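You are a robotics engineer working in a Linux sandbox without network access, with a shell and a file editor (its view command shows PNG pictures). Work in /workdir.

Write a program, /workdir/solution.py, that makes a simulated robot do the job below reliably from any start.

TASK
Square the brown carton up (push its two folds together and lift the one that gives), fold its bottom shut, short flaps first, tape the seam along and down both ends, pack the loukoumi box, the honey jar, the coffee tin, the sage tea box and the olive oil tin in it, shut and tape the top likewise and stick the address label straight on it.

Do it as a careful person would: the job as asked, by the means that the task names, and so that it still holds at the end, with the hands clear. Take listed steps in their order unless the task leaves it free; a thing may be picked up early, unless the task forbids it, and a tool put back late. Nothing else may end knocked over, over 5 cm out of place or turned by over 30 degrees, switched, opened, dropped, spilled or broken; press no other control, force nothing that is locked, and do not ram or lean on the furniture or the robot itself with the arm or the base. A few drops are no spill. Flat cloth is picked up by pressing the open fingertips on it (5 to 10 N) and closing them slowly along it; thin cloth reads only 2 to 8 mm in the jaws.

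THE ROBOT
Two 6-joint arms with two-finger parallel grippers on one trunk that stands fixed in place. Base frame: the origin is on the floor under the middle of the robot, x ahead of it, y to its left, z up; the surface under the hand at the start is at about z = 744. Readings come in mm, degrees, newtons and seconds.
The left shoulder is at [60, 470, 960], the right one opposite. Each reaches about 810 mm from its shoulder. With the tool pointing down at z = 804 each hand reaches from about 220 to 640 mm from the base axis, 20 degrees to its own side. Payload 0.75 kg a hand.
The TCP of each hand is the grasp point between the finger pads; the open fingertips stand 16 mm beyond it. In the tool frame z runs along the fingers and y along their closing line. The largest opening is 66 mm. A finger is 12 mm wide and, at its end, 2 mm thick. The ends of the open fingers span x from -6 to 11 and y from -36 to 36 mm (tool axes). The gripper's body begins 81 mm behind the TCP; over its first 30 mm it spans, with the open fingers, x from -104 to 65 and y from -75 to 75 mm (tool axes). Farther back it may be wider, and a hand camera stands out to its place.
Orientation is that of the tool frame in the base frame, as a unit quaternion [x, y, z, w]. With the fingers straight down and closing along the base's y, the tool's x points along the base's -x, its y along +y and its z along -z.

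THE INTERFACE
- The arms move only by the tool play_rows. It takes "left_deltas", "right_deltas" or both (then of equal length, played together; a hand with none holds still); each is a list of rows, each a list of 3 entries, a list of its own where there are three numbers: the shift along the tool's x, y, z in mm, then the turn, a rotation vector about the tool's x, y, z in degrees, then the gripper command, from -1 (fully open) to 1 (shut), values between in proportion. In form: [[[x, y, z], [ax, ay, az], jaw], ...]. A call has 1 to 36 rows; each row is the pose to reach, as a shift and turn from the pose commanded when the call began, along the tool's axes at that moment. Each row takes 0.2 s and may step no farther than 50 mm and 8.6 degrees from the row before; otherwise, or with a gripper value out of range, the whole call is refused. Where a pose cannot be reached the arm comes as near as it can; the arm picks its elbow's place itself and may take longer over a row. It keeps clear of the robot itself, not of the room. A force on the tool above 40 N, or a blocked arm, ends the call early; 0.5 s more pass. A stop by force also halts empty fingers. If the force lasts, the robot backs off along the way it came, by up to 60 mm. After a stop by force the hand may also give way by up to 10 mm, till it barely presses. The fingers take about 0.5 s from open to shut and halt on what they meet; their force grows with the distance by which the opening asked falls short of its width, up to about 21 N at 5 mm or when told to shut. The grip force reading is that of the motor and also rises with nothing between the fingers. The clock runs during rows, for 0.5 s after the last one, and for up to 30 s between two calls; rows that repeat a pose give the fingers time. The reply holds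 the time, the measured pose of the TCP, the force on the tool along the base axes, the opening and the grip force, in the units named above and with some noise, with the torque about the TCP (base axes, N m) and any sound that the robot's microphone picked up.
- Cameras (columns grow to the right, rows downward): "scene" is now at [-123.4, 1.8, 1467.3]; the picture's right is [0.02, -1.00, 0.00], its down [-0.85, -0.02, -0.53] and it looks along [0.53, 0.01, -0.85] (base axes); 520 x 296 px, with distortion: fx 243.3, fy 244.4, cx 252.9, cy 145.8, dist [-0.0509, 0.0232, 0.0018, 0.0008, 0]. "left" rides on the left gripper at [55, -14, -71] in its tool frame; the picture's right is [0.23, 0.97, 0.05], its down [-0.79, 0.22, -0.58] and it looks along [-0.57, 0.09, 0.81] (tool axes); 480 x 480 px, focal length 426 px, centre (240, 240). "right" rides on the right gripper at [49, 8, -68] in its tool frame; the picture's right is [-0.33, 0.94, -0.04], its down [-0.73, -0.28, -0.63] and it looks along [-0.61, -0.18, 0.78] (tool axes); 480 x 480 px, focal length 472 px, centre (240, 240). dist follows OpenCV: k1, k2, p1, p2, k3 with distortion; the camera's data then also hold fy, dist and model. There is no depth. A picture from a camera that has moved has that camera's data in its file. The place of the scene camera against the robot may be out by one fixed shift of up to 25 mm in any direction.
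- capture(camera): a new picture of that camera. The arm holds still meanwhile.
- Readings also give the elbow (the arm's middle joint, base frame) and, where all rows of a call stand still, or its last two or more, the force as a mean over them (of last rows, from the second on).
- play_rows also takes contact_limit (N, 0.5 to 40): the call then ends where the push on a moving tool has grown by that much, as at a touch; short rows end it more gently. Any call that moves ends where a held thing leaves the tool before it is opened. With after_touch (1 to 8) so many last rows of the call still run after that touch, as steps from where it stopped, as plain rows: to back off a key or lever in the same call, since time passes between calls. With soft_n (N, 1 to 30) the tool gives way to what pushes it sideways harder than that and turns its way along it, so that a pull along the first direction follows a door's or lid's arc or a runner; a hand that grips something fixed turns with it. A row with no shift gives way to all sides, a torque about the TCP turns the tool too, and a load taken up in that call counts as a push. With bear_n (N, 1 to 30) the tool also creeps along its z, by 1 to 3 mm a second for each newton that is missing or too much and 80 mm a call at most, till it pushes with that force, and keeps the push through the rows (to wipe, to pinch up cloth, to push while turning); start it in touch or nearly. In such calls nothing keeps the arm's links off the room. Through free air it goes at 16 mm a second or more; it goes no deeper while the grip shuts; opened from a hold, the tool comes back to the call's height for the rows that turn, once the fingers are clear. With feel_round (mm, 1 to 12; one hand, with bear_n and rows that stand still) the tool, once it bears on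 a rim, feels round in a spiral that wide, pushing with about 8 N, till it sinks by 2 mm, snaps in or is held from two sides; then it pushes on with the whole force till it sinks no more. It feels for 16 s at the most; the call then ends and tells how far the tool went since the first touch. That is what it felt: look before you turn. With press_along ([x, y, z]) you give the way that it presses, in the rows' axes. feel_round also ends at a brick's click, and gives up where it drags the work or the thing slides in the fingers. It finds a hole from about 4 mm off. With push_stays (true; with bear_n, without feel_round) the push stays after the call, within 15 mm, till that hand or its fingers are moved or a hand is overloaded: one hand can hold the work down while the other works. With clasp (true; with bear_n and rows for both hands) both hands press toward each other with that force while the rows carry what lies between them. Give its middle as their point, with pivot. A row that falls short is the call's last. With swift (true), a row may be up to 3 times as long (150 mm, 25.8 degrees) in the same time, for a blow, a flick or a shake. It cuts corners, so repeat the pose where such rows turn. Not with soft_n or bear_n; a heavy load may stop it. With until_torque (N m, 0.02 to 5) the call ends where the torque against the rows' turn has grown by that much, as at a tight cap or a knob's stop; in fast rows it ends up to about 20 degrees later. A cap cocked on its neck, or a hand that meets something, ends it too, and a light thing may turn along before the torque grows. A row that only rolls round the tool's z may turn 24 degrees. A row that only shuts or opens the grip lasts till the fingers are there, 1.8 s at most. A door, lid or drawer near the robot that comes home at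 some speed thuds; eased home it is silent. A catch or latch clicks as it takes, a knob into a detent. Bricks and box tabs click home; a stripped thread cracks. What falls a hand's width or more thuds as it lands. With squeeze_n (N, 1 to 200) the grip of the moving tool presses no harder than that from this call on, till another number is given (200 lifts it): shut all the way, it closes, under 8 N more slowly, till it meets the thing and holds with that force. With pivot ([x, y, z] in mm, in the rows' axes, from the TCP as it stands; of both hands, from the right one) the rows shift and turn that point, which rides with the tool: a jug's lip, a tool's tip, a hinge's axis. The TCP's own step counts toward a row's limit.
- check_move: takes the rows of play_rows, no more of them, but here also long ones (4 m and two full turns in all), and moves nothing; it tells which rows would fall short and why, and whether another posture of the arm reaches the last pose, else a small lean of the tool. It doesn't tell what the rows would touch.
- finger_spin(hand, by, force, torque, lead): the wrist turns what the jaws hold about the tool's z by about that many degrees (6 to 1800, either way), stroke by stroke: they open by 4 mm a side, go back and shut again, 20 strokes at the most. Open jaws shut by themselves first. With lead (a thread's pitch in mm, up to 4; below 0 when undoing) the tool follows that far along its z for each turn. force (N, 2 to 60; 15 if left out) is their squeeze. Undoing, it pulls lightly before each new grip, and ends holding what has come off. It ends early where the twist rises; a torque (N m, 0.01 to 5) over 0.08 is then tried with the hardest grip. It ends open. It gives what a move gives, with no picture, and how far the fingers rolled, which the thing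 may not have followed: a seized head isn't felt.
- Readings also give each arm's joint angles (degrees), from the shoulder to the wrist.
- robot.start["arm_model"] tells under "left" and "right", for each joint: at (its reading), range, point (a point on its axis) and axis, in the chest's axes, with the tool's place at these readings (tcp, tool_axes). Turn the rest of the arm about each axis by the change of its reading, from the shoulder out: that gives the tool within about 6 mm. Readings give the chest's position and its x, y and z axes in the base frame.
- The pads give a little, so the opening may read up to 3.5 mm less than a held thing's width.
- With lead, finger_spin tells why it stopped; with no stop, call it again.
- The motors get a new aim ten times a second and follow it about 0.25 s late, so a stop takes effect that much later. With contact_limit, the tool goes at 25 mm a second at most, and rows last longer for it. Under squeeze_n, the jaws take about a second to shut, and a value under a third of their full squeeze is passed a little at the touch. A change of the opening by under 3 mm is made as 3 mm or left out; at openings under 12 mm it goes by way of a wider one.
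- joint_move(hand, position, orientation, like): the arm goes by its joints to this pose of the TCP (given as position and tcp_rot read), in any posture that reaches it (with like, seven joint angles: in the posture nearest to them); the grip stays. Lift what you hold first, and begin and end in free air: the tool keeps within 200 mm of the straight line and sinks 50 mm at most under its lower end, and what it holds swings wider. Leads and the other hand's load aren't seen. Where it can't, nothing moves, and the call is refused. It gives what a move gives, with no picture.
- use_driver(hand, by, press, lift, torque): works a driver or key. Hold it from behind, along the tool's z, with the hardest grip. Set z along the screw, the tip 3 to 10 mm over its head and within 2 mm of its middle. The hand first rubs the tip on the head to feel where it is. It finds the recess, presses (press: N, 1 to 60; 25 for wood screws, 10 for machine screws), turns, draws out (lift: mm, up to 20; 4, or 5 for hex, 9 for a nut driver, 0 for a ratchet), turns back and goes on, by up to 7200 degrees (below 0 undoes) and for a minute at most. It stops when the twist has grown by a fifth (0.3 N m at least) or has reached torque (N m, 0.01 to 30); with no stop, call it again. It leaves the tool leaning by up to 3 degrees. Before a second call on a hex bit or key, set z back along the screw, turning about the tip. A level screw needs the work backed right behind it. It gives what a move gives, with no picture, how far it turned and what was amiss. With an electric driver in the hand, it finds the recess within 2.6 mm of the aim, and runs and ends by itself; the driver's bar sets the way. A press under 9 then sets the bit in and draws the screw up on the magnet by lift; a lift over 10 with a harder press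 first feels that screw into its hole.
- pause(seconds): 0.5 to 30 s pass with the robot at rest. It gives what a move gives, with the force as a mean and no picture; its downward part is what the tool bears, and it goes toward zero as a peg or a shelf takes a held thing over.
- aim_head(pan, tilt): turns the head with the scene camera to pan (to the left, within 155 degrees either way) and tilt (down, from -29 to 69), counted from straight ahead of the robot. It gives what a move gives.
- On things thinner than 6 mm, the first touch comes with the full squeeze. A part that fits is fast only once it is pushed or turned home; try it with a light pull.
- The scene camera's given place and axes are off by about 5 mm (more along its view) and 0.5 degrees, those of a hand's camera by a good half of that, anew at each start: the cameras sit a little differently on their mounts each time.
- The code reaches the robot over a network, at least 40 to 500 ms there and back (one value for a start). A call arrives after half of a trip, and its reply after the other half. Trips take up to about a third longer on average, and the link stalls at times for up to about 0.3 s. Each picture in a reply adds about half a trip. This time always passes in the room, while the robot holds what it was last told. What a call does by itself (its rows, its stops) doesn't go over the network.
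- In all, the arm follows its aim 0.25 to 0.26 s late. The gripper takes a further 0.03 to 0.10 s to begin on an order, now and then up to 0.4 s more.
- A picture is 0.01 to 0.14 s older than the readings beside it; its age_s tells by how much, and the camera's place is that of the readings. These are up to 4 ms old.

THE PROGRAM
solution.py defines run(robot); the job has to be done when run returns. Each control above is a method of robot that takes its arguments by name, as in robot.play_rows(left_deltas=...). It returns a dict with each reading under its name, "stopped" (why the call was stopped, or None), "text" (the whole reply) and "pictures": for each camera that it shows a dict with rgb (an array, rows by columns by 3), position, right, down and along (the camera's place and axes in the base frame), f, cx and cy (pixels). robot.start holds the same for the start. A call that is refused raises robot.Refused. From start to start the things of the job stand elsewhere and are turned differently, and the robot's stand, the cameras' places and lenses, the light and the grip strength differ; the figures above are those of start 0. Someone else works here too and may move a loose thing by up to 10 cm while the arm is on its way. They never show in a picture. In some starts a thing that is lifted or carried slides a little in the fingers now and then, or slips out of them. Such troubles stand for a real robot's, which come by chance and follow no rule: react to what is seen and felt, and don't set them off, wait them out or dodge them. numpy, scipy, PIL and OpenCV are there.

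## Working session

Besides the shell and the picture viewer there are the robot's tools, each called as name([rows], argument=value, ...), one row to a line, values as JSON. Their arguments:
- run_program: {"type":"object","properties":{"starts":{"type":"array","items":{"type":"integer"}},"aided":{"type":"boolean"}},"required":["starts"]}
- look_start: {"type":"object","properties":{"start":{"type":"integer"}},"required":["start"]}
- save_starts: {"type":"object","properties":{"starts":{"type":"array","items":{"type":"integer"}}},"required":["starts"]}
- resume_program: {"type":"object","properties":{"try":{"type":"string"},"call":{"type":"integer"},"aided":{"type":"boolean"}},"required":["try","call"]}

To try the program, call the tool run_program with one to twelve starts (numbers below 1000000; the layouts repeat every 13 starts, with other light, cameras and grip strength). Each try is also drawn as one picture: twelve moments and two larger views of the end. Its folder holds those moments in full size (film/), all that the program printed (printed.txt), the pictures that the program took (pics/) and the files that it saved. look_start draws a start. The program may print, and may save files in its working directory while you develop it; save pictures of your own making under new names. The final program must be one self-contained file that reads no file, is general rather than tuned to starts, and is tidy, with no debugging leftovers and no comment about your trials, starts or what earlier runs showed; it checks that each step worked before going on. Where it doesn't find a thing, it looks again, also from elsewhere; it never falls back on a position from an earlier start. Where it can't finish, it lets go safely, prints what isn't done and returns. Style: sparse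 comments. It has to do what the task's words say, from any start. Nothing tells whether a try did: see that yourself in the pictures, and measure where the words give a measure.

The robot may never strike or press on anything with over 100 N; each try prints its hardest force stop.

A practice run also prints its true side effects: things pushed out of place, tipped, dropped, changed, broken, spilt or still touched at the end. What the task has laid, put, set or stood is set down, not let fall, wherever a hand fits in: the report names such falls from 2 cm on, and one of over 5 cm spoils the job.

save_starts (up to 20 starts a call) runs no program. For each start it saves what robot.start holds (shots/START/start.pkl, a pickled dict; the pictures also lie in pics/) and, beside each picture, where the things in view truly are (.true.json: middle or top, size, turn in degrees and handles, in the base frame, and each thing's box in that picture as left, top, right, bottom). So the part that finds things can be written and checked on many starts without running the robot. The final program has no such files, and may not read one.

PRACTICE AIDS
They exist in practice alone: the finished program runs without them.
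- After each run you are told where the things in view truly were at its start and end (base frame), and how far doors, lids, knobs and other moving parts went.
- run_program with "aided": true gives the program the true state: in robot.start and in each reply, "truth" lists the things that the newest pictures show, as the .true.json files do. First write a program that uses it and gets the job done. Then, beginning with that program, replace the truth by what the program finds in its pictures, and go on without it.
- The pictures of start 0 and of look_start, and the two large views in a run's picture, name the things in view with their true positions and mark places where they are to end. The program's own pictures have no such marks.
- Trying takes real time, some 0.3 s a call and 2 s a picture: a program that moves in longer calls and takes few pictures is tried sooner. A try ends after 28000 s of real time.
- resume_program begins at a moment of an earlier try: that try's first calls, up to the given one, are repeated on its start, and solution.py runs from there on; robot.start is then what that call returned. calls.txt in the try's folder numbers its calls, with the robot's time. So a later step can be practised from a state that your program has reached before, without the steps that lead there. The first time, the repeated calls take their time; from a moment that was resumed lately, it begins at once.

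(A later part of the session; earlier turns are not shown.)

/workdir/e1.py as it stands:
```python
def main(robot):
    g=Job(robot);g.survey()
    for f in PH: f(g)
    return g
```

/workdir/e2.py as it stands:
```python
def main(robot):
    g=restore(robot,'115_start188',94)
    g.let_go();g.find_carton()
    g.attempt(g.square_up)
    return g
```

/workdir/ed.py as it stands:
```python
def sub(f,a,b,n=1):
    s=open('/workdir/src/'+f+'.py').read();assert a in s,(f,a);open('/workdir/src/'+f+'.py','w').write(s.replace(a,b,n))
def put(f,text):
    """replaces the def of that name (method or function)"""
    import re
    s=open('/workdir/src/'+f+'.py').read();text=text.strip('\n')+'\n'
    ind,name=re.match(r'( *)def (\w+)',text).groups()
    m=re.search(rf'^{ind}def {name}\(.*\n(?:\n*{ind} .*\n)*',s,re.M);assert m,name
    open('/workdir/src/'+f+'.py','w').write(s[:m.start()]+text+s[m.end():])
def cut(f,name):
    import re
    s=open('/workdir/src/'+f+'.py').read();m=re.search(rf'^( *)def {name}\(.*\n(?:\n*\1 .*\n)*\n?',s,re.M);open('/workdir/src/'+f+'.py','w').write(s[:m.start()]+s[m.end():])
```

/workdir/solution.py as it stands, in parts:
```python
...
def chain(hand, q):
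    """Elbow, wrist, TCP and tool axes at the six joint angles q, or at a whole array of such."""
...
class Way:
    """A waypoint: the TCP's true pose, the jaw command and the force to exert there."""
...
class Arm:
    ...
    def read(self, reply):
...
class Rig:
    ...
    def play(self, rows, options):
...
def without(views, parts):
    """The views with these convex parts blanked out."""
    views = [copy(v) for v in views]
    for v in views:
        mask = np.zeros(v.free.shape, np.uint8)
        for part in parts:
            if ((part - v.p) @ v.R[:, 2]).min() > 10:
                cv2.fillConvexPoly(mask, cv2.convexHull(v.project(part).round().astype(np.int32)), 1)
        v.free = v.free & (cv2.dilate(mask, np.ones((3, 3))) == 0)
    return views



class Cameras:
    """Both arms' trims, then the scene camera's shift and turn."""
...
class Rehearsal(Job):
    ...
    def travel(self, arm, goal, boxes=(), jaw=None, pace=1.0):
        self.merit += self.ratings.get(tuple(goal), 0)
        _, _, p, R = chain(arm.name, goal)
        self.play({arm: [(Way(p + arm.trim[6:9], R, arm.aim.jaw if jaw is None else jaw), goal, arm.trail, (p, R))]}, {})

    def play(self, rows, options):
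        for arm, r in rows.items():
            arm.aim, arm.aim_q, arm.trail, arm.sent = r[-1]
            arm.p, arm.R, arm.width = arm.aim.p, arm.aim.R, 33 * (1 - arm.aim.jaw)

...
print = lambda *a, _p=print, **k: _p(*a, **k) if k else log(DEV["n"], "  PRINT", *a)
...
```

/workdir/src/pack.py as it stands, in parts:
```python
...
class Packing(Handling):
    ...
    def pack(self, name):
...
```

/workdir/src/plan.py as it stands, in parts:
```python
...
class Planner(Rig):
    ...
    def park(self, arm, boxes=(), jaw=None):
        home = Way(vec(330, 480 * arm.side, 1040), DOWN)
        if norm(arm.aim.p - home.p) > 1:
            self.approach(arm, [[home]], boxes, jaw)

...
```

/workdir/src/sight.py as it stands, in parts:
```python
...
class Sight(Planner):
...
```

```bash
cd /workdir && python3 - <<'E'
from ed import *
sub('job','''        _, _, p, R = chain(arm.name, goal)
        self.play({arm: [(Way(p + arm.trim[6:9], R, arm.aim.jaw if jaw is None else jaw), goal, arm.trail, (p, R))]}, {})
''','''        _, _, p, R = chain(arm.name, goal)
        way = Way(p + arm.trim[6:9], R, arm.aim.jaw if jaw is None else jaw)
        self.play({arm: [(way, goal, arm.trail, (p, R))]}, {})
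''')
sub('fit','''    return views



class Cameras''','''    return views


class Cameras''')
s=open('src/pack.py').read().rstrip('\n')+'\n'
open('src/pack.py','w').write(s)
E
head -5 src/shut.py | cat -A | cut -c1-60; ./mkf; python3 - <<'E'
import re
s=open('/workdir/solution.py').read()
for m in re.finditer(r'\n{4,}',s): print('many blanks at',s[:m.start()].count('\n')+1)
L=s.split('\n')
for i,l in enumerate(L):
    if (l.startswith('def ') or l.startswith('class ')) and not (L[i-1]=='' and L[i-2]=='') and not L[i-1].startswith('@'): print('few blanks',i+1,l)
E
sed -n 1,520p solution.py
```

```text
$
$
# ----------------------------------------------------------
$
FOLDING = (-40, 0, 36, 64, 80, 98)$
2561 solution.py
few blanks 302 class Trouble(Exception):
few blanks 517 class Box:
few blanks 2088 class Taping(Shutting):
few blanks 2214 def pinch(at, along, dip, skew, flip):
"""Squares up a carton, shuts and tapes its bottom, packs five goods, shuts and tapes its top and labels it.

Units are mm, degrees and newtons. Poses are true ones in the base frame, as found by the calibration."""
import re
from contextlib import suppress
from copy import copy
from itertools import product

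import cv2
import numpy as np
from scipy.optimize import least_squares
from scipy.spatial.transform import Rotation

X, Y, Z = np.eye(3)
SIDE = {"left": 1.0, "right": -1.0}


def vec(*a):
    return np.array(a, float)


def grid(*axes):
    return np.array(list(product(*axes)), float)


def unit(v):
    v = np.asarray(v, float)
    return v / np.linalg.norm(v)


def norm(v):
    return float(np.linalg.norm(v))


def rot(axis, deg):
    return Rotation.from_rotvec(unit(axis) * np.radians(deg)).as_matrix()


def expm(v):
    return Rotation.from_rotvec(np.radians(v)).as_matrix()


def logm(R):
    return np.degrees(Rotation.from_matrix(R).as_rotvec())


def wrap(a, period=360.0):
    return (a + period / 2) % period - period / 2


def heading(v):
    return float(np.degrees(np.arctan2(v[1], v[0])))


def sind(a):
    return np.sin(np.radians(a))


def cosd(a):
    return np.cos(np.radians(a))


def frame(z, x=None, y=None):
    """Tool axes from the fingers' direction and a hint for one other axis."""
    z = unit(z)
    if x is not None:
        y = unit(np.cross(z, x))
    x = unit(np.cross(y, z))
    return np.column_stack([x, np.cross(z, x), z])


UPPER, CRANK, FORE, HAND = 305.94, 11.31, 300.0, 200.0
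LIMITS = np.array([[-175, 175], [-104, 70], [20, 170], [-175, 175], [-105, 126], [-175, 175]], float)


def shoulder(hand):
    return vec(60, 470 * SIDE[hand], 960)


def plane_turn(a, i, j):
    c, s = cosd(a), sind(a)
    R = np.zeros(np.shape(a) + (3, 3))
    R[..., i, i], R[..., i, j], R[..., j, i], R[..., j, j], R[..., 3 - i - j, 3 - i - j] = c, -s, s, c, 1
    return R


def turn_y(a):
    return plane_turn(a, 2, 0)


def turn_z(a):
    return plane_turn(a, 0, 1)


def chain(hand, q):
    """Elbow, wrist, TCP and tool axes at the six joint angles q, or at a whole array of such."""
    s, q = SIDE[hand], np.moveaxis(q, -1, 0)
    R = turn_z(-s * q[0])
    elbow = shoulder(hand) + UPPER * (R @ turn_y(q[1] + CRANK))[..., 2]
    R = R @ turn_y(q[1] + q[2])
    wrist = elbow + FORE * R[..., 2]
    R = R @ turn_z(-s * q[3]) @ turn_y(q[4]) @ turn_z(-s * q[5])
    return elbow, wrist, wrist + HAND * R[..., 2], R


def postures(hand, p, R):
    """The two elbow-up postures for a pose; out of reach, the elbow comes out straight."""
    s = SIDE[hand]
    w = p - HAND * R[..., 2] - shoulder(hand)
    d = np.linalg.norm(w, axis=-1)
    az = np.degrees(np.arctan2(w[..., 1], w[..., 0]))
    bend = np.degrees(np.arccos(np.clip((d * d - UPPER ** 2 - FORE ** 2) / (2 * UPPER * FORE), -1, 1)))
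    lift = np.degrees(np.arccos(w[..., 2] / d) - np.arcsin(np.clip(FORE * sind(bend) / d, -1, 1)))
    W = np.swapaxes(turn_z(az) @ turn_y(lift + bend), -1, -2) @ R
    b = np.degrees(np.arccos(np.clip(W[..., 2, 2], -1, 1)))
    a = np.degrees(np.arctan2(W[..., 1, 2], W[..., 0, 2]))
    c = np.degrees(np.arctan2(W[..., 2, 1], -W[..., 2, 0]))
    upper = -s * az, lift - CRANK, bend + CRANK
    return np.array([np.stack([*upper, wrap(-s * (a + k)), sign * b, wrap(-s * (c + k))], -1)
                     for k, sign in ((0, 1), (180, -1))])


def margin(q):
    return np.minimum(q - LIMITS[:, 0], LIMITS[:, 1] - q).min(-1)


def jacobian(hand, q):
    """TCP shift (mm) and turn (degrees) for one degree of each joint."""
    s = SIDE[hand]
    elbow, wrist, p, R = chain(hand, q)
    across = turn_z(-s * q[0])[:, 1]
    fore = (wrist - elbow) / FORE
    axes = np.array([-s * Z, across, across, -s * fore, rot(fore, -s * q[3]) @ across, -s * R[:, 2]])
    points = np.array([shoulder(hand), shoulder(hand), elbow, wrist, wrist, wrist])
    return np.vstack([np.radians(np.cross(axes, p - points)).T, axes.T])


def torques(hand, q, point, force):
    """Joint torques (N m) of a force that acts on the tool at this point."""
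    J = jacobian(hand, q)
    return (np.degrees(J[:3]).T @ force + J[3:].T @ np.cross(point - chain(hand, q)[2], force)) / 1000


def own_weight(hand, q):
    elbow, wrist, _, R = chain(hand, q)
    t = torques(hand, q, wrist + R @ vec(-12, 0, 80), -7.85 * Z)
    t[:3] += torques(hand, q, 0.4 * elbow + 0.6 * wrist, -7.35 * Z)[:3]
    t[:2] += torques(hand, q, 0.3 * shoulder(hand) + 0.7 * elbow, -7.85 * Z)[:2]
    return t


# ---------------------------------------------------------------- calibration

# Joint zeros, shoulder shift, bending of three joints, camera shift and camera turn.
SPREAD = vec(1, .5, .6, 2.5, 1.5, 3, 2.5, 2.5, 2, .15, .25, .25, 2, 2, 3, .25, .25, .25)


def joint_error(trim, weight):
    return trim[:6] + np.r_[0, 0, trim[9:12], 0] * weight


class View:
    """A picture and the pose of its camera."""

    def __init__(self, picture, arm=None):
        self.rgb = np.ascontiguousarray(picture["rgb"], np.uint8)
        self.focal = vec(picture["f"], picture.get("fy", picture["f"]))
        self.centre = vec(picture["cx"], picture["cy"]) - 0.5
        self.dist = picture.get("dist")
        self.p = vec(*picture["position"])
        self.R = Rotation.from_matrix(np.column_stack([picture[k] for k in ("right", "down", "along")])).as_matrix()
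        self.free = np.ones(self.rgb.shape[:2], bool)
        self.hand, self.told = arm and arm.name, (self.p, self.R)
        self.tones, self.maps = None, {}
        if arm:
            self.q, self.weight = arm.q.copy(), own_weight(arm.name, arm.q)
            _, _, p, R = chain(arm.name, arm.q)
            self.mount = arm.mount
            gap = np.r_[self.p - self.R @ self.mount[1].T @ self.mount[0] - p, logm(self.R @ self.mount[1].T @ R.T)]
            self.q += joint_step(arm.name, arm.q, gap)
            self.place(arm.trim)

    def place(self, trim):
        if not self.hand:
            self.p, self.R = self.told[0] + trim[:3], expm(trim[3:]) @ self.told[1]
            return self
        _, _, p, R = chain(self.hand, self.q + joint_error(trim, self.weight))
        self.p = p + trim[6:9] + R @ (self.mount[0] + trim[12:15])
        self.R = R @ expm(trim[15:18]) @ self.mount[1]
        return self

    def project(self, points):
        q = (np.atleast_2d(points) - self.p) @ self.R
        u = q[:, :2] / np.maximum(q[:, 2:], 1.0)
        if self.dist is not None:
            k1, k2, p1, p2 = self.dist[:4]
            a, b = np.clip(u, -2, 2).T
            r = a * a + b * b
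            k = 1 + k1 * r + k2 * r * r
            u = np.column_stack([a * k + 2 * p1 * a * b + p2 * (r + 2 * a * a),
                                 b * k + 2 * p2 * a * b + p1 * (r + 2 * b * b)])
        return u * self.focal + self.centre

    def ray(self, pixel):
        return unit(self.R @ np.r_[(pixel - self.centre) / self.focal, 1])


def joint_step(hand, q, gap):
    scale = vec(1, 1, 1, 2, 2, 2)
    J = jacobian(hand, q) * scale[:, None]
    return np.linalg.solve(J.T @ J + 0.3 * np.eye(6), J.T @ (gap * scale))


def feature_tracks(views):
    sift = cv2.SIFT_create(1200, contrastThreshold=0.015)
    spots, codes = [], []
    for v in views:
        keys, d = sift.detectAndCompute(cv2.cvtColor(v.rgb, cv2.COLOR_RGB2GRAY), v.free.astype(np.uint8))
        d = np.zeros((0, 128), np.float32) if d is None else d
        spots.append(np.array([k.pt for k in keys]).reshape(-1, 2) - 0.25)
        codes.append(np.sqrt(d / (d.sum(1, keepdims=True) + 1e-6)))
    parent = {}

    def root(x):
        while parent.setdefault(x, x) != x:
            x = parent[x]
        return x

    for i, a in enumerate(views):
        for j, b in enumerate(views[:i]):
            if min(len(codes[i]), len(codes[j])) < 15:
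                continue
            alike = codes[i] @ codes[j].T
            rows = np.arange(len(alike))
            best = np.argpartition(-alike, 1, axis=1)[:, :2]
            d = np.sqrt(np.maximum(2 - 2 * alike[rows[:, None], best], 0))
            ok = (d[:, 0] < 0.78 * d[:, 1]) & (alike.argmax(0)[best[:, 0]] == rows)
            if ok.sum() < 15:
                continue
            ia, ib = rows[ok], best[ok, 0]
            _, good = cv2.findEssentialMat((spots[i][ia] - a.centre) / a.focal, (spots[j][ib] - b.centre) / b.focal,
                                           np.eye(3), cv2.RANSAC, 0.999, 0.003)
            if good is not None and good.sum() >= 13:
                for x, y in zip(ia[good[:, 0] > 0], ib[good[:, 0] > 0]):
                    parent[root((i, x))] = root((j, y))
    tracks = {}
    for x in list(parent):
        tracks.setdefault(root(x), []).append((x[0], spots[x[0]][x[1]]))
    return [t for t in tracks.values() if len({i for i, _ in t}) == len(t)]


def adjust(views, tracks):
    """Bundle adjustment of both arms' trims; also gives their covariance."""
    points, seen = [], []
    for track in tracks:
        rays = [(views[i].p, views[i].ray(u)) for i, u in track]
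        A = sum(np.eye(3) - np.outer(d, d) for _, d in rays) + 0.004 * np.eye(3)
        x = np.linalg.solve(A, sum(p - d * (d @ p) for p, d in rays) + 0.004 * (rays[0][0] + 700 * rays[0][1]))
        if all(unit(x - p) @ d > cosd(9) and norm(x - p) > 130 for p, d in rays):
            seen += [(i, len(points), *u) for i, u in track]
            points.append(x)
    if len(points) < 100:
        return None
    points, seen = np.array(points), np.array(seen)
    I, J = seen[:, 0].astype(int), seen[:, 1].astype(int)
    focal, centre = np.array([v.focal for v in views])[I], np.array([v.centre for v in views])[I]
    n = len(SPREAD)
    is_right = np.array([v.hand == "right" for v in views])
    trims, prior = np.zeros((2, n)), np.tile(SPREAD ** -2, 2)

    def poses(t):
        placed = [v.place(t[int(r)]) for v, r in zip(views, is_right)]
        return np.array([v.p for v in placed])[I], np.array([v.R for v in placed])[I]

    def misses(pose, pts):
        q = np.einsum("ni,nij->nj", pts[J] - pose[0], pose[1])
        return q[:, :2] / np.maximum(q[:, 2:], 20) * focal + centre - seen[:, 2:]

    for turn in range(26):
        pose = poses(trims)
        r = misses(pose, points)
        w = (max(1.0, 30 * 0.8 ** turn) ** 2 + (r ** 2).sum(1))[:, None] ** -0.5
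        A = np.stack([(misses(poses(trims + 1e-3 * e), points) - r) * w for e in np.eye(n)], 2) * 1e3
        A = np.concatenate([A * ~is_right[I, None, None], A * is_right[I, None, None]], 2)
        B = np.stack([(misses(pose, points + 1e-3 * e) - r) * w for e in np.eye(3)], 2) * 1e3
        r = r * w
        H, W, g = np.zeros((len(points), 3, 3)), np.zeros((len(points), 3, 2 * n)), np.zeros((len(points), 3))
        np.add.at(H, J, B.transpose(0, 2, 1) @ B)
        np.add.at(W, J, B.transpose(0, 2, 1) @ A)
        np.add.at(g, J, np.einsum("nij,ni->nj", B, r))
        H = np.linalg.inv(H + 1e-4 * np.trace(H, axis1=1, axis2=2)[:, None, None] * np.eye(3) + 1e-12 * np.eye(3))
        A, HW = A.reshape(-1, 2 * n), (H @ W).reshape(-1, 2 * n)
        S = A.T @ A - W.reshape(-1, 2 * n).T @ HW + np.diag(prior)
        step = -np.linalg.solve(S, A.T @ r.ravel() + prior * trims.ravel() - HW.T @ g.ravel())
        points = points - np.einsum("nij,nj->ni", H, g + W @ step)
        trims = trims + step.reshape(2, n)
    return trims, np.linalg.inv(S)


# ---------------------------------------------------------------- motion

class Trouble(Exception):
    """A step did not work."""


def expect(holds, otherwise):
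    if not holds:
        raise Trouble(otherwise)


SAG = vec(0, .17, .09, .75, .48, 1.5)          # degrees per N m of the arm's own weight
GIVE = vec(.7, .25, .2, .9, .7, 2.5)           # degrees per N m of outer load
RUB = vec(.12, .31, .39, .25, .25, .25)        # degrees by which a joint trails
RUB_LOAD = vec(0, .065, .03, 0, 0, 0)
OPEN, SHUT, TIP = -1.0, 1.0, 16.0
DOWN = frame(-Z, x=-X)
NO_PUSH = np.zeros(3)


def jaw_for(width):
    return float(np.clip(1 - width / 33.0, -1, 1))


class Way:
    """A waypoint: the TCP's true pose, the jaw command and the force to exert there."""

    def __init__(self, p, R, jaw=None, push=NO_PUSH):
        self.p, self.R, self.jaw, self.push = np.asarray(p, float), R, jaw, np.asarray(push, float)


def tip_at(point, R, jaw=None, push=NO_PUSH):
    return Way(point - TIP * R[:, 2], R, jaw, push)


class Arm:
    def __init__(self, name, start):
        self.name, self.side = name, SIDE[name]
        self.trim = np.zeros(len(SPREAD))
        self.read(start)
        camera, (p, R) = View(start["pictures"][name]), self.told
        self.mount = R.T @ (camera.p - p), R.T @ camera.R
        self.aim, self.aim_q = Way(self.p, self.R, OPEN), self.q.copy()
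        self.sent, self.adrift, self.gripped = self.told, True, False
        self.trail, self.bias, self.rub = np.zeros(6), np.zeros(6), RUB.copy()
        self.load, self.load_at, self.push_at, self.held = 0.0, np.zeros(3), np.zeros(3), []

    def read(self, reply):
        n = self.name
        q = np.delete(reply[n + "_joint angles"], 2)
        _, _, p, R = chain(n, q)
        self.told = vec(*reply[n + "_position"]), Rotation.from_quat(reply[n + "_tcp_rot"]).as_matrix()
        self.q = q + joint_step(n, q, np.r_[self.told[0] - p, logm(self.told[1] @ R.T)])
        self.true_q = self.q + joint_error(self.trim, own_weight(n, self.q))
        _, _, p, self.R = chain(n, self.true_q)
        self.p = p + self.trim[6:9]
        self.force, self.width = vec(*reply[n + "_ft_force"]), reply[n + "_grip_width"]

    @property
    def tip(self):
        return self.p + TIP * self.R[:, 2]

    def solve(self, p, R, near=None, slack=1.0):
        """The posture for this pose that is nearest to near, if it is within the limits."""
        qs = postures(self.name, p - self.trim[6:9], R)
        if near is not None:
            qs = sorted(qs, key=lambda q: np.abs(wrap(q - near)).sum())[:1]
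        qs = [q for q in qs if margin(q - self.trim[:6]) >= slack]
        return qs[0] if qs else None

    def learn(self, share):
        """Makes up from now on for a share of what the joints have just missed their aim by."""
        gap = np.r_[self.aim.p - self.p, logm(self.aim.R @ self.R.T)]
        miss = np.clip(joint_step(self.name, self.q, gap), -1.2, 1.2)
        self.bias = np.clip(self.bias + share / 2 * miss, -1.2, 1.2)
        self.rub = np.clip(self.rub + share / 2 * miss * self.trail, 0, 1.5)

    def command(self, q, way, trail):
        """The pose to ask for so that the soft joints come to rest at q."""
        weight = own_weight(self.name, q)
        outer = torques(self.name, q, way.p + way.R @ self.load_at, -self.load * Z)
        outer -= torques(self.name, q, way.p + way.R @ self.push_at, way.push)
        asked = q - joint_error(self.trim, weight) - SAG * weight - GIVE * outer + self.bias
        asked += (self.rub + RUB_LOAD * np.abs(weight + outer)) * trail
        return chain(self.name, np.clip(asked, LIMITS[:, 0] + 0.3, LIMITS[:, 1] - 0.3))[2:]


def stop_of(reply):
    return reply["stopped"] or next((key for key in reply if "out of reach" in key), None)


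class Rig:
    def __init__(self, robot):
        self.robot = robot
        self.left, self.right = Arm("left", robot.start), Arm("right", robot.start)
        self.arms = (self.left, self.right)

    def call(self, name, **args):
        try:
            reply = getattr(self.robot, name)(**args)
        except self.robot.Refused as why:
            raise Trouble(f"{name} was refused: {why}")
        for arm in self.arms if "left_position" in reply else ():
            arm.read(reply)
            if stop_of(reply):
                arm.sent, arm.adrift = arm.told, True
        return reply

    def jump(self, arm, p, R, q=None):
        """Goes by the joints, through free air."""
        q = arm.solve(p, R) if q is None else q
        if q is None:
            raise Trouble(f"a place is out of the {arm.name} hand's reach")
        way = Way(p, R, arm.aim.jaw)
        trail = np.clip(arm.trail + (q - arm.aim_q) / 0.15, -1, 1)
        self.send(arm, (way, q, trail, arm.command(q, way, trail)))

    def send(self, arm, row):
        _, q, _, (p, R) = row
        reply = self.call("joint_move", hand=arm.name, position=p.tolist(), like=np.insert(q, 2, 0).tolist(),
                          orientation=Rotation.from_matrix(R).as_quat().tolist())
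        if not stop_of(reply):
            arm.aim, arm.aim_q, arm.trail, arm.sent, arm.adrift = *row, False
        self.check(reply, [arm])

    def resume(self, arm):
        """A stop leaves the commanded pose known only roughly, till a move by the joints sets it."""
        if arm.adrift:
            with suppress(Trouble):
                self.jump(arm, arm.aim.p, arm.aim.R, arm.aim_q)

    def check(self, reply, arms):
        if stop_of(reply):
            for arm in arms:
                arm.aim, arm.aim_q = Way(arm.p, arm.R, arm.aim.jaw), arm.true_q
            raise Trouble(f"a move ended early ({stop_of(reply).split(';')[0]})")

    def move(self, arm, *ways, **how):
        self.move_both({arm: ways}, **how)

    def move_both(self, paths, step=25.0, turn=6.0, free=False, **options):
        """Straight lines through the waypoints, which the hands reach together; free: they end touching nothing."""
        for arm in paths:
            self.resume(arm)
        rows = {arm: [(arm.aim, arm.aim_q, arm.trail, arm.sent)] for arm in paths}
        for k in range(max(map(len, paths.values()))):
            legs = {arm: (rows[arm][-1][0], ways[min(k, len(ways) - 1)]) for arm, ways in paths.items()}
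            n = max(max(norm(b.p - a.p) / step, norm(logm(a.R.T @ b.R)) / turn, norm(b.push - a.push) / 3, 1)
                    for a, b in legs.values())
            n = int(np.ceil(n - 1e-6))
            for arm, (a, b) in legs.items():
                spin = logm(a.R.T @ b.R)
                for t in np.arange(1, n + 1) / n:
                    way = Way(a.p + t * (b.p - a.p), a.R @ expm(t * spin), a.jaw if b.jaw is None else b.jaw,
                              a.push + t * (b.push - a.push))
                    _, before, trail, _ = rows[arm][-1]
                    q = arm.solve(way.p, way.R, before)
                    if q is None or np.abs(q - before).max() > 45:
                        raise Trouble(f"a place is out of the {arm.name} hand's reach")
                    trail = np.clip(trail + (q - before) / 0.15, -1, 1)
                    rows[arm].append((way, q, trail, arm.command(q, way, trail)))
        self.play(rows, options)
        for arm in paths if free else ():
            arm.learn(0.85)

    def play(self, rows, options):
        k = 1
        while k < len(next(iter(rows.values()))):
            steps = [(r, r[k][3][0] - r[k - 1][3][0], logm(r[k - 1][3][1].T @ r[k][3][1])) for r in rows.values()]
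            if all(norm(shift) < 48 and norm(turn) < 8.3 for _, shift, turn in steps):
                k += 1
                continue
            for r, shift, turn in steps:
                p, R = r[k - 1][3]
                r.insert(k, (*r[k][:3], (p + shift / 2, R @ expm(turn / 2))))
        total, first = len(next(iter(rows.values()))), 1
        while first < total:
            end = first + 1
            while end < min(total, first + 36) and all(
                    norm(logm(arm.sent[1].T @ r[end][3][1])) < 150 for arm, r in rows.items()):
                end += 1
            deltas = {}
            for arm, r in rows.items():
                p0, R0 = arm.sent
                deltas[arm.name + "_deltas"] = [[(R0.T @ (p - p0)).tolist(), logm(R0.T @ R).tolist(), way.jaw]
                                                for way, _, _, (p, R) in r[first:end]]
            resting = {arm: (arm.aim, arm.aim_q, arm.trail, arm.sent) for arm in self.arms if not arm.adrift}
            reply = self.call("play_rows", **deltas, **options)
            gave = re.search(r"row (\d+).*held thing left", reply["stopped"] or "")
            if gave and not any(arm.gripped for arm in rows):
                # A flap that gives way between the fingers ends the call like a lost load.
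                end = min(end, first + int(gave[1]))
                for arm, row in {**resting, **{arm: r[end - 1] for arm, r in rows.items()}}.items():
                    self.send(arm, row)
            else:
                for arm, r in rows.items():
                    arm.aim, arm.aim_q, arm.trail, sent = r[end - 1]
                    arm.sent = arm.told if stop_of(reply) else sent
                self.check(reply, rows)
            first = end

    def jaws(self, arm, jaw, rows=3, **options):
        arm.gripped = False
        self.move(arm, *[Way(arm.aim.p, arm.aim.R, jaw, arm.aim.push)] * rows, **options)

    def grasp(self, arm, name, width, slack, squeeze=200):
        self.jaws(arm, SHUT, 7, squeeze_n=squeeze)
        expect(abs(arm.width - width) < slack, f"missed the {name}")
        arm.gripped = True

    def look(self, arm=None):
        camera = arm.name if arm else "scene"
        return View(self.call("capture", camera=camera)["pictures"][camera], arm)


# ---------------------------------------------------------------- planning

class Box:
    def __init__(self, p, R, size, touch=0.0):
        """touch: how far up from their tips the fingers may meet it."""
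        self.p, self.R, self.half, self.touch = np.asarray(p, float), R, np.asarray(size, float) / 2, touch
```

```bash
cd /workdir && ./mk e1.py && timeout 500 python3 dry.py 3 | tail -5; df -h /workdir | tail -1; du -sh runs
```

```text
3 FAIL dry_survey > park > approach > travel > play TypeError: 'NoneType' object is not subscriptable
/dev/vda        252G   19G   63G  23% /
16G	runs
```

```bash
cd /workdir && cat dry.py; cat fuzz; sed -n 1,250p src/plan.py
```

```text
"""dry.py START | RUN[:start] CALL : kinematic dry run of solution.py"""
import sys,os,pickle,json,glob,runpy,copy
from off import *
class Fake:
    class Refused(Exception): pass
    def __init__(s):
        s.start=S;s.s={k:v for k,v in S.items() if k not in('pictures','truth')};s.s['text']='time';s.s['stopped']=None;s.t=0
    def put(s,h,p,R,near=None):
        near=np.delete(near or s.s[h+'_joint angles'],2)
        q=sorted(postures(h,p,R),key=lambda q:np.abs(wrap(q-near)).sum())[0]
        s.s[h+'_joint angles']=np.insert(q,2,0).tolist();s.s[h+'_position']=p.tolist();s.s[h+'_tcp_rot']=Rotation.from_matrix(R).as_quat().tolist()
    def joint_move(s,hand,position,orientation,like):
        s.put(hand,vec(*position),Rotation.from_quat(orientation).as_matrix(),like);return dict(s.s)
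    def play_rows(s,**k):
        for h in SIDE:
            p,R=vec(*s.s[h+'_position']),Rotation.from_quat(s.s[h+'_tcp_rot']).as_matrix();pd,pr=np.zeros(3),np.eye(3)
            for d,r,j in k.get(h+'_deltas',[]):
                if norm(d-pd)>50 or norm(logm(pr.T@expm(r)))>8.6: raise s.Refused(f'row too long {h} {norm(d-pd):.0f} {norm(logm(pr.T@expm(r))):.1f} row {k[h+"_deltas"].index([d,r,j])}')
                pd,pr=vec(*d),expm(r);s.put(h,p+R@pd,R@pr);s.s[h+'_grip_width']=33*(1-j)
        return dict(s.s)
    def capture(s,camera): return dict(pictures=S['pictures'],truth=S['truth'])
    def aim_head(s,**k): return dict(s.s)
    pause=aim_head
for st in sys.argv[1:]:
    S=shot(int(st))[0];S['truth']=[];os.environ['ST']=st
    d='/tmp/dry'+('f'+os.environ['FUZZ'] if 'FUZZ' in os.environ else st);os.makedirs(d,exist_ok=True);os.chdir(d)
    G={'__name__':'sol'};exec(compile(open(os.environ.get('SOL','/workdir/solution.py')).read(),'/workdir/solution.py','exec'),G);G['run'](Fake())
    print(st,open('log.txt').read().strip().split(chr(10))[-1],flush=True)
#!/bin/bash
# fuzz FROM TO
cd /workdir; export OMP_NUM_THREADS=1 OPENBLAS_NUM_THREADS=1; cp solution.py /tmp/fz_solution.py
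echo "$@" | tr ' ' '\n' | xargs -P2 -I{} sh -c 'FUZZ={} SOL=/tmp/fz_solution.py python3 dry.py 0 > /tmp/fz{}.txt 2>&1'
for k in "$@"; do if grep -q -E "FAIL|TROUBLE" /tmp/dryf$k/log.txt; then echo "$k $(grep FUZZ /tmp/dryf$k/log.txt) :: $(grep TROUBLE /tmp/dryf$k/log.txt | cut -d' ' -f5- | uniq -c | tr -s ' \n' ' ' | cut -c1-200) $(grep FAIL /tmp/dryf$k/log.txt | cut -c1-200)"; fi; done


# ---------------------------------------------------------------- planning

class Box:
    def __init__(self, p, R, size, touch=0.0):
        """touch: how far up from their tips the fingers may meet it."""
        self.p, self.R, self.half, self.touch = np.asarray(p, float), R, np.asarray(size, float) / 2, touch

    def rim(self):
        return self.p + (grid((-1, -.5, 0, .5, 1), (-1, 0, 1), [0]) * self.half) @ self.R.T


def touched(boxes, depth=15.0):
    return [Box(b.p, b.R, 2 * b.half, depth) for b in boxes]


def distance(p, boxes):
    return np.min([np.linalg.norm(np.maximum(np.abs((p - b.p) @ b.R) - b.half, 0), axis=-1) for b in boxes], 0)


PLATFORM = Box((-150, 0, 730), np.eye(3), (670, 1470, 266))    # with the margin that the robot keeps from it
STRIDE = vec(.6, .6, .5, .2, .25, .15)                          # checks for each degree that a joint turns
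FINGER_LEVELS = vec(1, 8, 16, 25, 36, 48, 61, 78)
PALM = [(x, y, -86, 14) for x in (-10, 10) for y in (-62, -38, -13, 13, 38, 62)] + \
       [(x, y, z, 17) for x, z in ((-91, -112), (-72, -120)) for y in (-9, 9)] + \
       [(-48, 0, -125, 14), (-10, 0, -116, 32), (0, 0, -155, 36), (0, 0, -200, 30)]


def hand_balls(arm, width):
    """Balls that fill the hand and its load: tool-frame centre, radius and distance from the fingertips."""
    balls = []
    for h in FINGER_LEVELS:
        r, wide = min(1 + 0.15 * h, 10), 22 if h > 70 else 6 + 0.35 * h
        balls += [(2 + x * (wide - r), y * (width / 2 + 0.1 * min(h, 61) + r), TIP - h, r, h)
                  for x in (-1, 1) for y in (-1, 1)]
    lens = arm.mount[0] - 11 * arm.mount[1][:, 2]
    rest = PALM + [(*lens, 15), (lens[0] - 20, lens[1], -86, 8)] + list(arm.held)
    return np.array(balls + [(*b, 999) for b in rest])


def arm_balls(arm, q, width):
    balls = hand_balls(arm, width)
    elbow, wrist, p, R = chain(arm.name, q)
    t = np.linspace(0.12, 1, 8)[:, None]
    elbow, wrist = elbow[..., None, :], wrist[..., None, :]
    centres = np.concatenate([p[..., None, :] + balls[:, :3] @ np.swapaxes(R, -1, -2), wrist + t * (elbow - wrist),
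                              elbow + t[:6:2] * (shoulder(arm.name) - elbow)], -2)
    return centres + arm.trim[6:9], np.r_[balls[:, 3], [30] * 7, [45] * 4], np.r_[balls[:, 4], [999] * 11]


def leaning(tilt, toward, roll=0):
    """Tool axes: fingers tilted from straight down toward a heading, camera below them when not rolled."""
    return turn_z(toward) @ turn_y(180 - tilt) @ turn_z(roll)


def back(way, by, up=0.0, jaw=None):
    return Way(way.p - by * way.R[:, 2] + up * Z, way.R, jaw)


class Planner(Rig):
    leeway, lenience, whim, mishaps = 6.0, 0.0, 0.0, ()

    def __init__(self, robot):
        super().__init__(robot)
        self.table, self.room = None, {}
        self.random = np.random.default_rng(0)

    def other(self, arm):
        return self.left if arm is self.right else self.right

    def obstacles(self):
        return sum(self.room.values(), [PLATFORM])

    def clearance(self, arm, q, boxes=(), width=None, mate=None):
        """The least gap between the arm at the postures q and the room, these boxes and the other arm."""
        (c, as_read), r, level = arm_balls(arm, np.array([q, q - arm.trim[:6]]), arm.width if width is None else width)
        c, as_read = np.float32([c, as_read - arm.trim[6:9]])    # the robot avoids its body by its readings
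        gap = (c[..., 2] - r - self.table)[..., level > 30].min(-1)
        for centres, b in [(as_read, PLATFORM), *product([c], [*self.obstacles(), *boxes])]:
            d = np.abs((centres - b.p.astype(np.float32)) @ b.R.astype(np.float32)) - b.half.astype(np.float32)
            out = np.maximum(d, 0)
            d = np.sqrt(np.einsum("...i,...i", out, out)) - r
            gap = np.minimum(gap, d[..., level > b.touch].min(-1))
        if mate is not False:
            other = self.other(arm)
            mate_q, mate_width = mate or (other.aim_q, other.width)
            k, s, _ = arm_balls(other, mate_q, mate_width)
            c, r, k, s = c[..., 8:, :], r[8:], k[..., 8:, :].astype(np.float32), s[8:]
            d = (c * c).sum(-1)[..., None] + (k * k).sum(-1)[..., None, :] - 2 * c @ np.swapaxes(k, -1, -2)
            gap = np.minimum(gap, ((np.sqrt(np.abs(d)) - s).min(-1) - r).min(-1) - 12)
        return gap

    def choose(self, arm, options, boxes=(), width=None, costs=0.0, room=15.0, least=2.0, mate=None, here=False):
        """The best of several paths of equal length, and its postures.

        boxes may hold one list for each waypoint; with here, the path goes on from the arm's present posture."""
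        expect(options, f"there is no place for the {arm.name} hand")
        p, R = np.array([[w.p for w in o] for o in options]), np.array([[w.R for w in o] for o in options])
        q = postures(arm.name, p - arm.trim[6:9], R)
        run = np.concatenate([np.broadcast_to(arm.aim_q, q[:, :, :1].shape), q], 2)
        steps = np.abs(np.diff(run, axis=2)).max(-1)
        slack, bent, elbow = margin(q - arm.trim[:6]).min(-1), np.abs(q[..., 4]).min(-1), q[..., 2].min(-1)
        score = 0.5 * np.minimum(slack - 10, 0) + 0.3 * np.minimum(bent - 25, 0) + 0.3 * np.minimum(elbow - 50, 0)
        score -= costs + 0.01 * steps.sum(-1) + 0.01 * np.abs(q[..., 3]).max(-1)
        score -= self.whim * self.random.exponential(size=len(options))
        score[(slack < 2.5) | (bent < 8) | (steps[..., 0 if here else 1:].max(-1, initial=0) > 75)] = -np.inf
        order = np.argsort(-score, axis=None)
        score, q = score.ravel(), q.reshape(-1, *q.shape[2:])
        order, best, nearest = order[np.isfinite(score[order])], (-np.inf, None), -np.inf
        for first in range(0, len(order), 40):
            batch = order[first:first + 40]
            if score[batch[0]] <= best[0]:
                break
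            if len(boxes) and isinstance(boxes[0], list):
                mates = [mate and (np.atleast_2d(mate[0])[min(k, len(np.atleast_2d(mate[0])) - 1)], mate[1])
                         for k in range(len(boxes))]
                gap = np.min([self.clearance(arm, q[batch, k], b, width, mates[k]) for k, b in enumerate(boxes)], 0)
            else:
                gap = self.clearance(arm, q[batch], boxes, width, mate).min(-1)
            total = np.where(gap >= least - self.lenience, score[batch] + np.minimum(gap - room, 0), -np.inf)
            nearest = max(nearest, gap.max())
            if total.max() > best[0]:
                best = total.max(), batch[total.argmax()], gap[total.argmax()]
        if best[1] is None:
            raise Trouble(f"there is no room for the {arm.name} hand ({nearest:.0f} mm)")
        self.rating = best[0], best[2]
        return options[best[1] % len(options)], q[best[1]]

    def route(self, arm, goal, boxes, width):
        """Postures that lead to the goal without a collision."""
        ends = np.array([arm.aim_q, goal])
        gaps = self.clearance(arm, ends, boxes, width)

        def advance(a, b, room):
            """The last free posture on the straight way from a to b."""
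            path = np.linspace(a, b, int(np.abs(b - a) @ STRIDE) + 2)
            need = np.minimum(room, (gaps - 2 + room / 20 * np.abs(path[:, None] - ends) @ STRIDE).min(1))
            twist = np.cumsum(np.abs(path[:, 4]) < 10) * abs(path[1, 3] - path[0, 3])
            for k in range(0, len(path), 40):
                bad = (self.clearance(arm, path[k:k + 40], boxes, width) < need[k:k + 40]) | (twist[k:k + 40] > 18)
                if bad.any():
                    return path[max(k + bad.argmax() - 4, 0)]
            return b

        def shortened(path, room):
            path = [path[0], *[q for a, b in zip(path, path[1:]) for q in np.linspace(a, b, 4)[1:]]]
            kept = [0]
            while kept[-1] < len(path) - 1:
                kept.append(next((k for k in range(len(path) - 1, kept[-1] + 1, -1)
                                  if advance(path[kept[-1]], path[k], room) is path[k]), kept[-1] + 1))
            return [path[k] for k in kept]

        for room, patience in ((25.0, 60), (14.0, 100), (6.0, 2000)):
            if advance(arm.aim_q, goal, room) is goal:
                return list(ends)
            trees = [[ends[0]]], [[ends[1]]]
            for n in range(patience):
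                share = np.clip(self.random.random() + 0.25 * self.random.normal(size=6), 0, 1)
                detour = self.random.normal((-6, -18, 0, 0, 0, 0), (15, 15, 18, 25, 30, 25))
                aim = ends[0] + (goal - ends[0]) * share + min(0.4 + n / 30, 1.6) * detour
                aim = np.clip(aim, LIMITS[:, 0] + 8, LIMITS[:, 1] - 8)
                for tree in trees[::1 if n % 2 else -1]:
                    branch = min(tree, key=lambda b: norm((b[-1] - aim) * STRIDE))
                    aim = advance(branch[-1], aim, room)
                    tree.append(branch + [aim])
                if trees[0][-1][-1] is trees[1][-1][-1]:
                    return shortened(shortened(trees[1][-1] + trees[0][-1][-2::-1], room)[::-1], room)
        raise Trouble(f"there is no free way for the {arm.name} arm")

    def travel(self, arm, goal, boxes=(), jaw=None, pace=1.0):
        """Goes to a posture by the joints, around what is in the way."""
        self.resume(arm)
        jaw = arm.aim.jaw if jaw is None else jaw
        corners = self.route(arm, goal, boxes, max(arm.width, 33 * (1 - jaw)))
        rows = [(arm.aim, arm.aim_q, arm.trail, arm.sent)]
        for a, b in zip(corners, corners[1:]):
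            _, _, p, R = chain(arm.name, np.linspace(a, b, 21))
            turn = max(norm(logm(u.T @ v)) for u, v in zip(R, R[1:]))
            shift = np.linalg.norm(np.diff(p, axis=0), axis=1).max()
            n = max(20 * shift / 35, 20 * turn / 5.8, np.abs(b - a).max() / 9)
            for q in np.linspace(a, b, int(n / pace) + 2)[1:]:
                _, _, p, R = chain(arm.name, q)
                way = Way(p + arm.trim[6:9], R, jaw)
                trail = np.clip(rows[-1][2] + (q - rows[-1][1]) / 0.15, -1, 1)
                rows.append((way, q, trail, arm.command(q, way, trail)))
        self.play({arm: rows}, {})
        if np.abs(arm.true_q - goal).max() > 30 or norm(arm.p - arm.aim.p) > 8 or norm(logm(arm.R.T @ arm.aim.R)) > 2.5:
            self.jump(arm, arm.aim.p, arm.aim.R, goal)
        arm.learn(0.5)

    def approach(self, arm, options, boxes=(), jaw=None, least=2.0, **how):
        """Chooses a path, if need be one that grazes something, and goes to its beginning; gives the rest of it."""
        width = None if jaw is None else 33 * (1 - jaw)
        try:
            ways, q = self.choose(arm, options, boxes, width, least=least, **how)
        except Trouble:
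            ways, q = self.choose(arm, options, boxes, width, least=least - self.leeway, **how)
        self.travel(arm, q[0], boxes[0] if len(boxes) and isinstance(boxes[0], list) else boxes, jaw)
        return ways[1:]

    def withdraw(self, arm, boxes):
        """Backs the hand straight out of whatever it is in."""
        paths, aim = [], arm.aim
        for rise, swerve in [(90, 0), *product((66, 45, 20, 0, -9), (0, 30, -30))]:
            out = sind(rise) * Z - cosd(rise) * turn_z(swerve) @ aim.R[:, 2]
            ways, gaps = [], [self.clearance(arm, arm.aim_q, boxes)]
            while gaps[-1] < 25 and len(ways) < 16:
                way = Way(aim.p + 14 * len(gaps) * out, aim.R)
                q = arm.solve(way.p, way.R, arm.aim_q, 2)
                if q is None:
                    break
                ways.append(way)
                gaps.append(self.clearance(arm, q, boxes))
            paths.append((sum(np.minimum(gaps, 3) - 3) + min(gaps[-1], 25) - abs(swerve) / 3, ways))
        self.move(arm, *max(paths, key=lambda path: path[0])[1], step=10)

    def start_both(self, plans, boxes, jaw):
        """Brings both hands to the beginnings of their paths; gives the rest of these."""
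        for arm, (_, q) in plans.items():
            if self.clearance(arm, q[0]) < min(15, self.clearance(arm, q[0], mate=False)) and arm is self.left:
                self.park(self.right, boxes)
            self.travel(arm, q[0], boxes, jaw)
        return {arm: ways[1:] for arm, (ways, _) in plans.items()}

    def park(self, arm, boxes=(), jaw=None):
        home = Way(vec(330, 480 * arm.side, 1040), DOWN)
        if norm(arm.aim.p - home.p) > 1:
            self.approach(arm, [[home]], boxes, jaw)

    def face(self, arm, eye, target, boxes=()):
        """Points the hand's camera at the target from about this place."""
        options, costs = [], []
        inward = unit((shoulder(arm.name) - eye) * [1, 1, 0])
        for shift in (0, 40, 80, 130, 200):
            for rise in (0, 50, -50):
                at = eye + shift * inward + rise * Z
                for roll in range(0, 360, 20):
                    R = frame(target - at, x=vec(.3, .9, .1)) @ turn_z(roll) @ arm.mount[1].T
                    options.append([Way(at - R @ arm.mount[0], R)])
                    costs.append(0.15 * (shift + abs(rise)))
        self.approach(arm, options, boxes, None if arm.held else OPEN, costs=np.array(costs), room=35, least=15)
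        return arm
```

```bash
cd /workdir && grep -n "sent\|def dry_survey\|adrift" src/dev.py ph.py e1.py e2.py | cut -c1-220; sed -n '/def dry_survey/,/^def /p' ph.py src/dev.py e1.py | cut -c1-220 | head -40
```

```text
src/dev.py:25:        REC[-1][a.name] = dict(q=a.q, true_q=a.true_q, aim_q=a.aim_q, sent=a.sent, p=a.p, R=a.R, aim=(a.aim.p, a.aim.R, a.aim.push), trail=a.trail)
src/dev.py:118:    def dry_survey(g):
src/dev.py:131:            for a in g.arms: g.robot.put(a.name, *a.sent, np.insert(a.q, 2, 0).tolist())
src/dev.py:163:        if DRY: robot.put(a.name, *a.sent, np.insert(a.q, 2, 0).tolist())
src/dev.py:165:        if a.sent is None: a.adrift, a.sent = True, a.told
    def dry_survey(g):
        seed = os.environ.get("FUZZ")
        if not seed: vars(g).update(pickle.load(open(f"/workdir/cal/g{os.environ['ST']}.pkl", "rb")))
        else:
            r = np.random.default_rng(int(seed)); F = open("/workdir/cal/fuzz.txt").read().split(); f = F[int(seed) % len(F)]
            v = pickle.loads(pickle.load(open(f, "rb"))[61])[0]; w = pickle.loads(pickle.load(open(r.choice(F), "rb"))[61])[0]
            vars(g).update(v, left=w["left"], right=w["right"], arms=w["arms"])
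            name = r.choice([*GOODS, *GOODS, GUN]); t = g.things[name]; del g.room[name]
            for _ in range(200):
                p = t.p + r.uniform(70, 100) * turn_z(r.uniform(0, 360))[:, 0]
                if min(g.room_at(p), distance(p, g.carton.boxes())) > min(t.size[0], 220) / 2 + 15: break
            else: p = t.p
            g.note(t.at(p, t.yaw + r.uniform(-20, 20) * (not t.round))); log("FUZZ", f.split("/")[-2], name, ff(t.p[:2]), "to", ff(p[:2]))
            for a in g.arms: g.robot.put(a.name, *a.sent, np.insert(a.q, 2, 0).tolist())
        [g.park(a) for a in g.arms]
    Sight.survey = dry_survey
else:
    for k, f in dict(see_carton=after_carton, find_carton=after_carton, see_thing=after_thing, confirm=after_confirm, see_gun=after_gun).items(): wrapped(Sight, k, f)
for k, f in dict(survey=after_survey, drag=None, unfold=None, lock=None, stand_up=None, lay_over=None, slide=None, pack=inside, bring_near=None, stand_again=None, draw_out=None, fold_left_flap=None,
                 fold_flaps=None, square_up=None, at_best_spot=None, shut=None, tape_other_end=None, fill=None, address=None, lay_strip=None, take_label=None, lay_label=None, seek=None, let_go=None).items(): wrapped(Job,
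_choose, _travel = Planner.choose, Planner.travel
def dev_choose(self, arm, options, *a, **k):
```

```bash
cd /workdir && python3 - <<'E'
from ed import *
sub('dev','''        [g.park(a) for a in g.arms]
    Sight.survey''','''        for a in g.arms:
            if a.sent is None: a.read(g.robot.start); a.adrift, a.sent = True, a.told
        [g.park(a) for a in g.arms]
    Sight.survey''')
E
./mk e1.py && timeout 500 python3 dry.py 3 | tail -5
```

```text
3 FAIL attempt > best_place > fill > attempt > pack_at > pack > upright AttributeError: 'Thing' object has no attribute 'toppled'
```

```bash
cd /workdir && ./fuzz 40 41; tail -1 /tmp/dryf40/log.txt /tmp/dryf41/log.txt 2>/dev/null; for k in 40 41; do tail -n1 /tmp/dryf$k/log.txt | cut -c1-150; done
```

```text
== 367 end 183s
== 377 end 124s
```

run_program(starts=[188,193,195,196,197,198,199,160,161,163], aided=true)

```text
start 188: the simulator could not run this start; take another

start 193: the simulator could not run this start; take another

start 195: the simulator could not run this start; take another

start 196: the simulator could not run this start; take another

start 197: the simulator could not run this start; take another

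start 198: the simulator could not run this start; take another

start 199: the simulator could not run this start; take another

start 160: the simulator could not run this start; take another

start 161: the simulator could not run this start; take another

start 163: the simulator could not run this start; take another
```

```bash
cd /workdir; ls -dt runs/* | head -14; for d in $(ls -dt runs/* | head -2); do echo $d; ls -la $d | head; done; df -h /workdir /tmp | tail -2; free -m; ps aux --sort=-%mem | head -8 | cut -c1-200
```

```text
runs/118_start163
runs/118_start199
runs/118_start193
runs/118_start195
runs/118_start161
runs/118_start196
runs/118_start197
runs/118_start198
runs/118_start160
runs/118_start188
runs/117_start188
runs/116_start188
runs/115_start192
runs/115_start189
runs/118_start163
total 164
drwxr-xr-x   4 agent agent   4096 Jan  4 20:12 .
drwxr-xr-x 187 agent agent   4096 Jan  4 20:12 ..
drwxr-xr-x   2 agent agent   4096 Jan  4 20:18 .link
-rw-r--r--   1 agent agent  10987 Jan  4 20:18 log.txt
drwxr-xr-x   2 agent agent   4096 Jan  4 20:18 pics
-rw-r--r--   1 agent agent      0 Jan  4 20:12 printed.txt
-rw-r--r--   1 agent agent 139071 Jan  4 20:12 solution.py
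runs/118_start199
total 164
drwxr-xr-x   4 agent agent   4096 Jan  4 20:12 .
drwxr-xr-x 187 agent agent   4096 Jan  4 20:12 ..
drwxr-xr-x   2 agent agent   4096 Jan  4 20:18 .link
-rw-r--r--   1 agent agent  10590 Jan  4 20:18 log.txt
drwxr-xr-x   2 agent agent   4096 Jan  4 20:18 pics
-rw-r--r--   1 agent agent      0 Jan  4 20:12 printed.txt
-rw-r--r--   1 agent agent 139071 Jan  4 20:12 solution.py
/dev/vda        252G   19G   63G  23% /
/dev/vda        252G   19G   63G  23% /
               total        used        free      shared  buff/cache   available
Mem:            3984         389        3321          13         531        3595
Swap:              0           0           0
USER       PID %CPU %MEM    VSZ   RSS TTY      STAT START   TIME COMMAND
root         1  0.3  0.3  68432 16308 ?        S<Ll 02:27   3:32 /process_api --firecracker-init --addr 0.0.0.0:2024 --max-ws-buffer-size 32768 --block-local-connections --log-vsock-port 5002 --contro
agent      449  0.0  0.1   6232  5292 ?        Ss   02:27   0:01 bash /dev/fd/3
agent    23272  0.0  0.1   7112  4236 ?        R    20:18   0:00 ps aux --sort=-%mem
agent    23256  0.0  0.0   6232  3492 ?        S    20:18   0:00 bash /dev/fd/3
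agent    23274  0.0  0.0   7696  3400 ?        S    20:18   0:00 cut -c1-200
agent    23273  0.0  0.0   7696  3204 ?        S    20:18   0:00 head -8
```

```bash
cd /workdir && for d in runs/118_*; do echo "$d $(wc -l < $d/log.txt) $(stat -c %y $d/log.txt | cut -c12-19) $(ls $d/pics | wc -l) :: $(tail -n1 $d/log.txt | cut -c1-110)"; done; cat runs/118_start163/printed.txt; dmesg 2>/dev/null | tail -5
```

```text
runs/118_start160 176 20:18:35 110 :: 127 r p [ 327. -266.  943.] e [ 0.7 -0.7 -1. ] [-0.3  0.3 -0.1] q [ 17. -13. 145.  75.  40.  64.] F [-6. -2.  
runs/118_start161 128 20:18:33 82 ::    chose l 136 of 256 score -11.3 gap -1.4 tilt 82 toward -78 [ 55.  39. 114. -28. -58.  12.]
runs/118_start163 133 20:18:34 70 ::    chose l 0 of 6 score -2.3 gap 17.8 tilt 46 toward -100 [ 50.  51.  76.  63.  38. -97.]
runs/118_start188 129 20:18:29 82 :: 93 l p [312.  21. 828.] e [ 0.2  0.7 -1.4] [ 0.3 -0.2  0.3] q [ 49.  43. 118. -47. -67. -34.] F [-2.  5.  6.] 
runs/118_start193 148 20:18:35 92 :: 105 r p [ 545. -194. 1019.] e [ 0.7  0.1 -0.9] [ 0.1 -0.3  0.3] q [ 25.  36.  46.  15.  86. -65.] F [-16.  -7.
runs/118_start195 154 20:18:30 98 :: 112 r p [ 494. -340.  984.] e [ 0.1 -0.5  0. ] [ 0.  -0.2  0.1] q [ 1. 27. 75. 39. 94. 70.] F [14.  0.  0.] w 
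runs/118_start196 154 20:18:38 94 ::    chose l 0 of 1 score -1.6 gap 166.2 tilt 0 toward -180 [ -2. -17. 111.   0.  85.  -2.]
runs/118_start197 169 20:18:35 104 :: 119 r p [ 544. -382. 1021.] e [-0.7 -0.6 -0.2] [-0.3 -0.1  0.2] q [ -2.  41.  46.  35. 112.  76.] F [ 0. -0.  
runs/118_start198 172 20:18:35 104 :: 121 r p [ 487. -302.  931.] e [-0.1 -1.  -1.7] [-1.1  1.2 -1.2] q [-0. 34. 86. 59. 87. 58.] F [ 2. -0. 12.] w 
runs/118_start199 139 20:18:33 88 :: 101 l p [353.  14. 952.] e [-0.6 -0.3  0. ] [ 0.4  0.3 -0.3] q [50. 20. 93. 32. 39. 35.] F [-6.  8. -0.] w 65.
```

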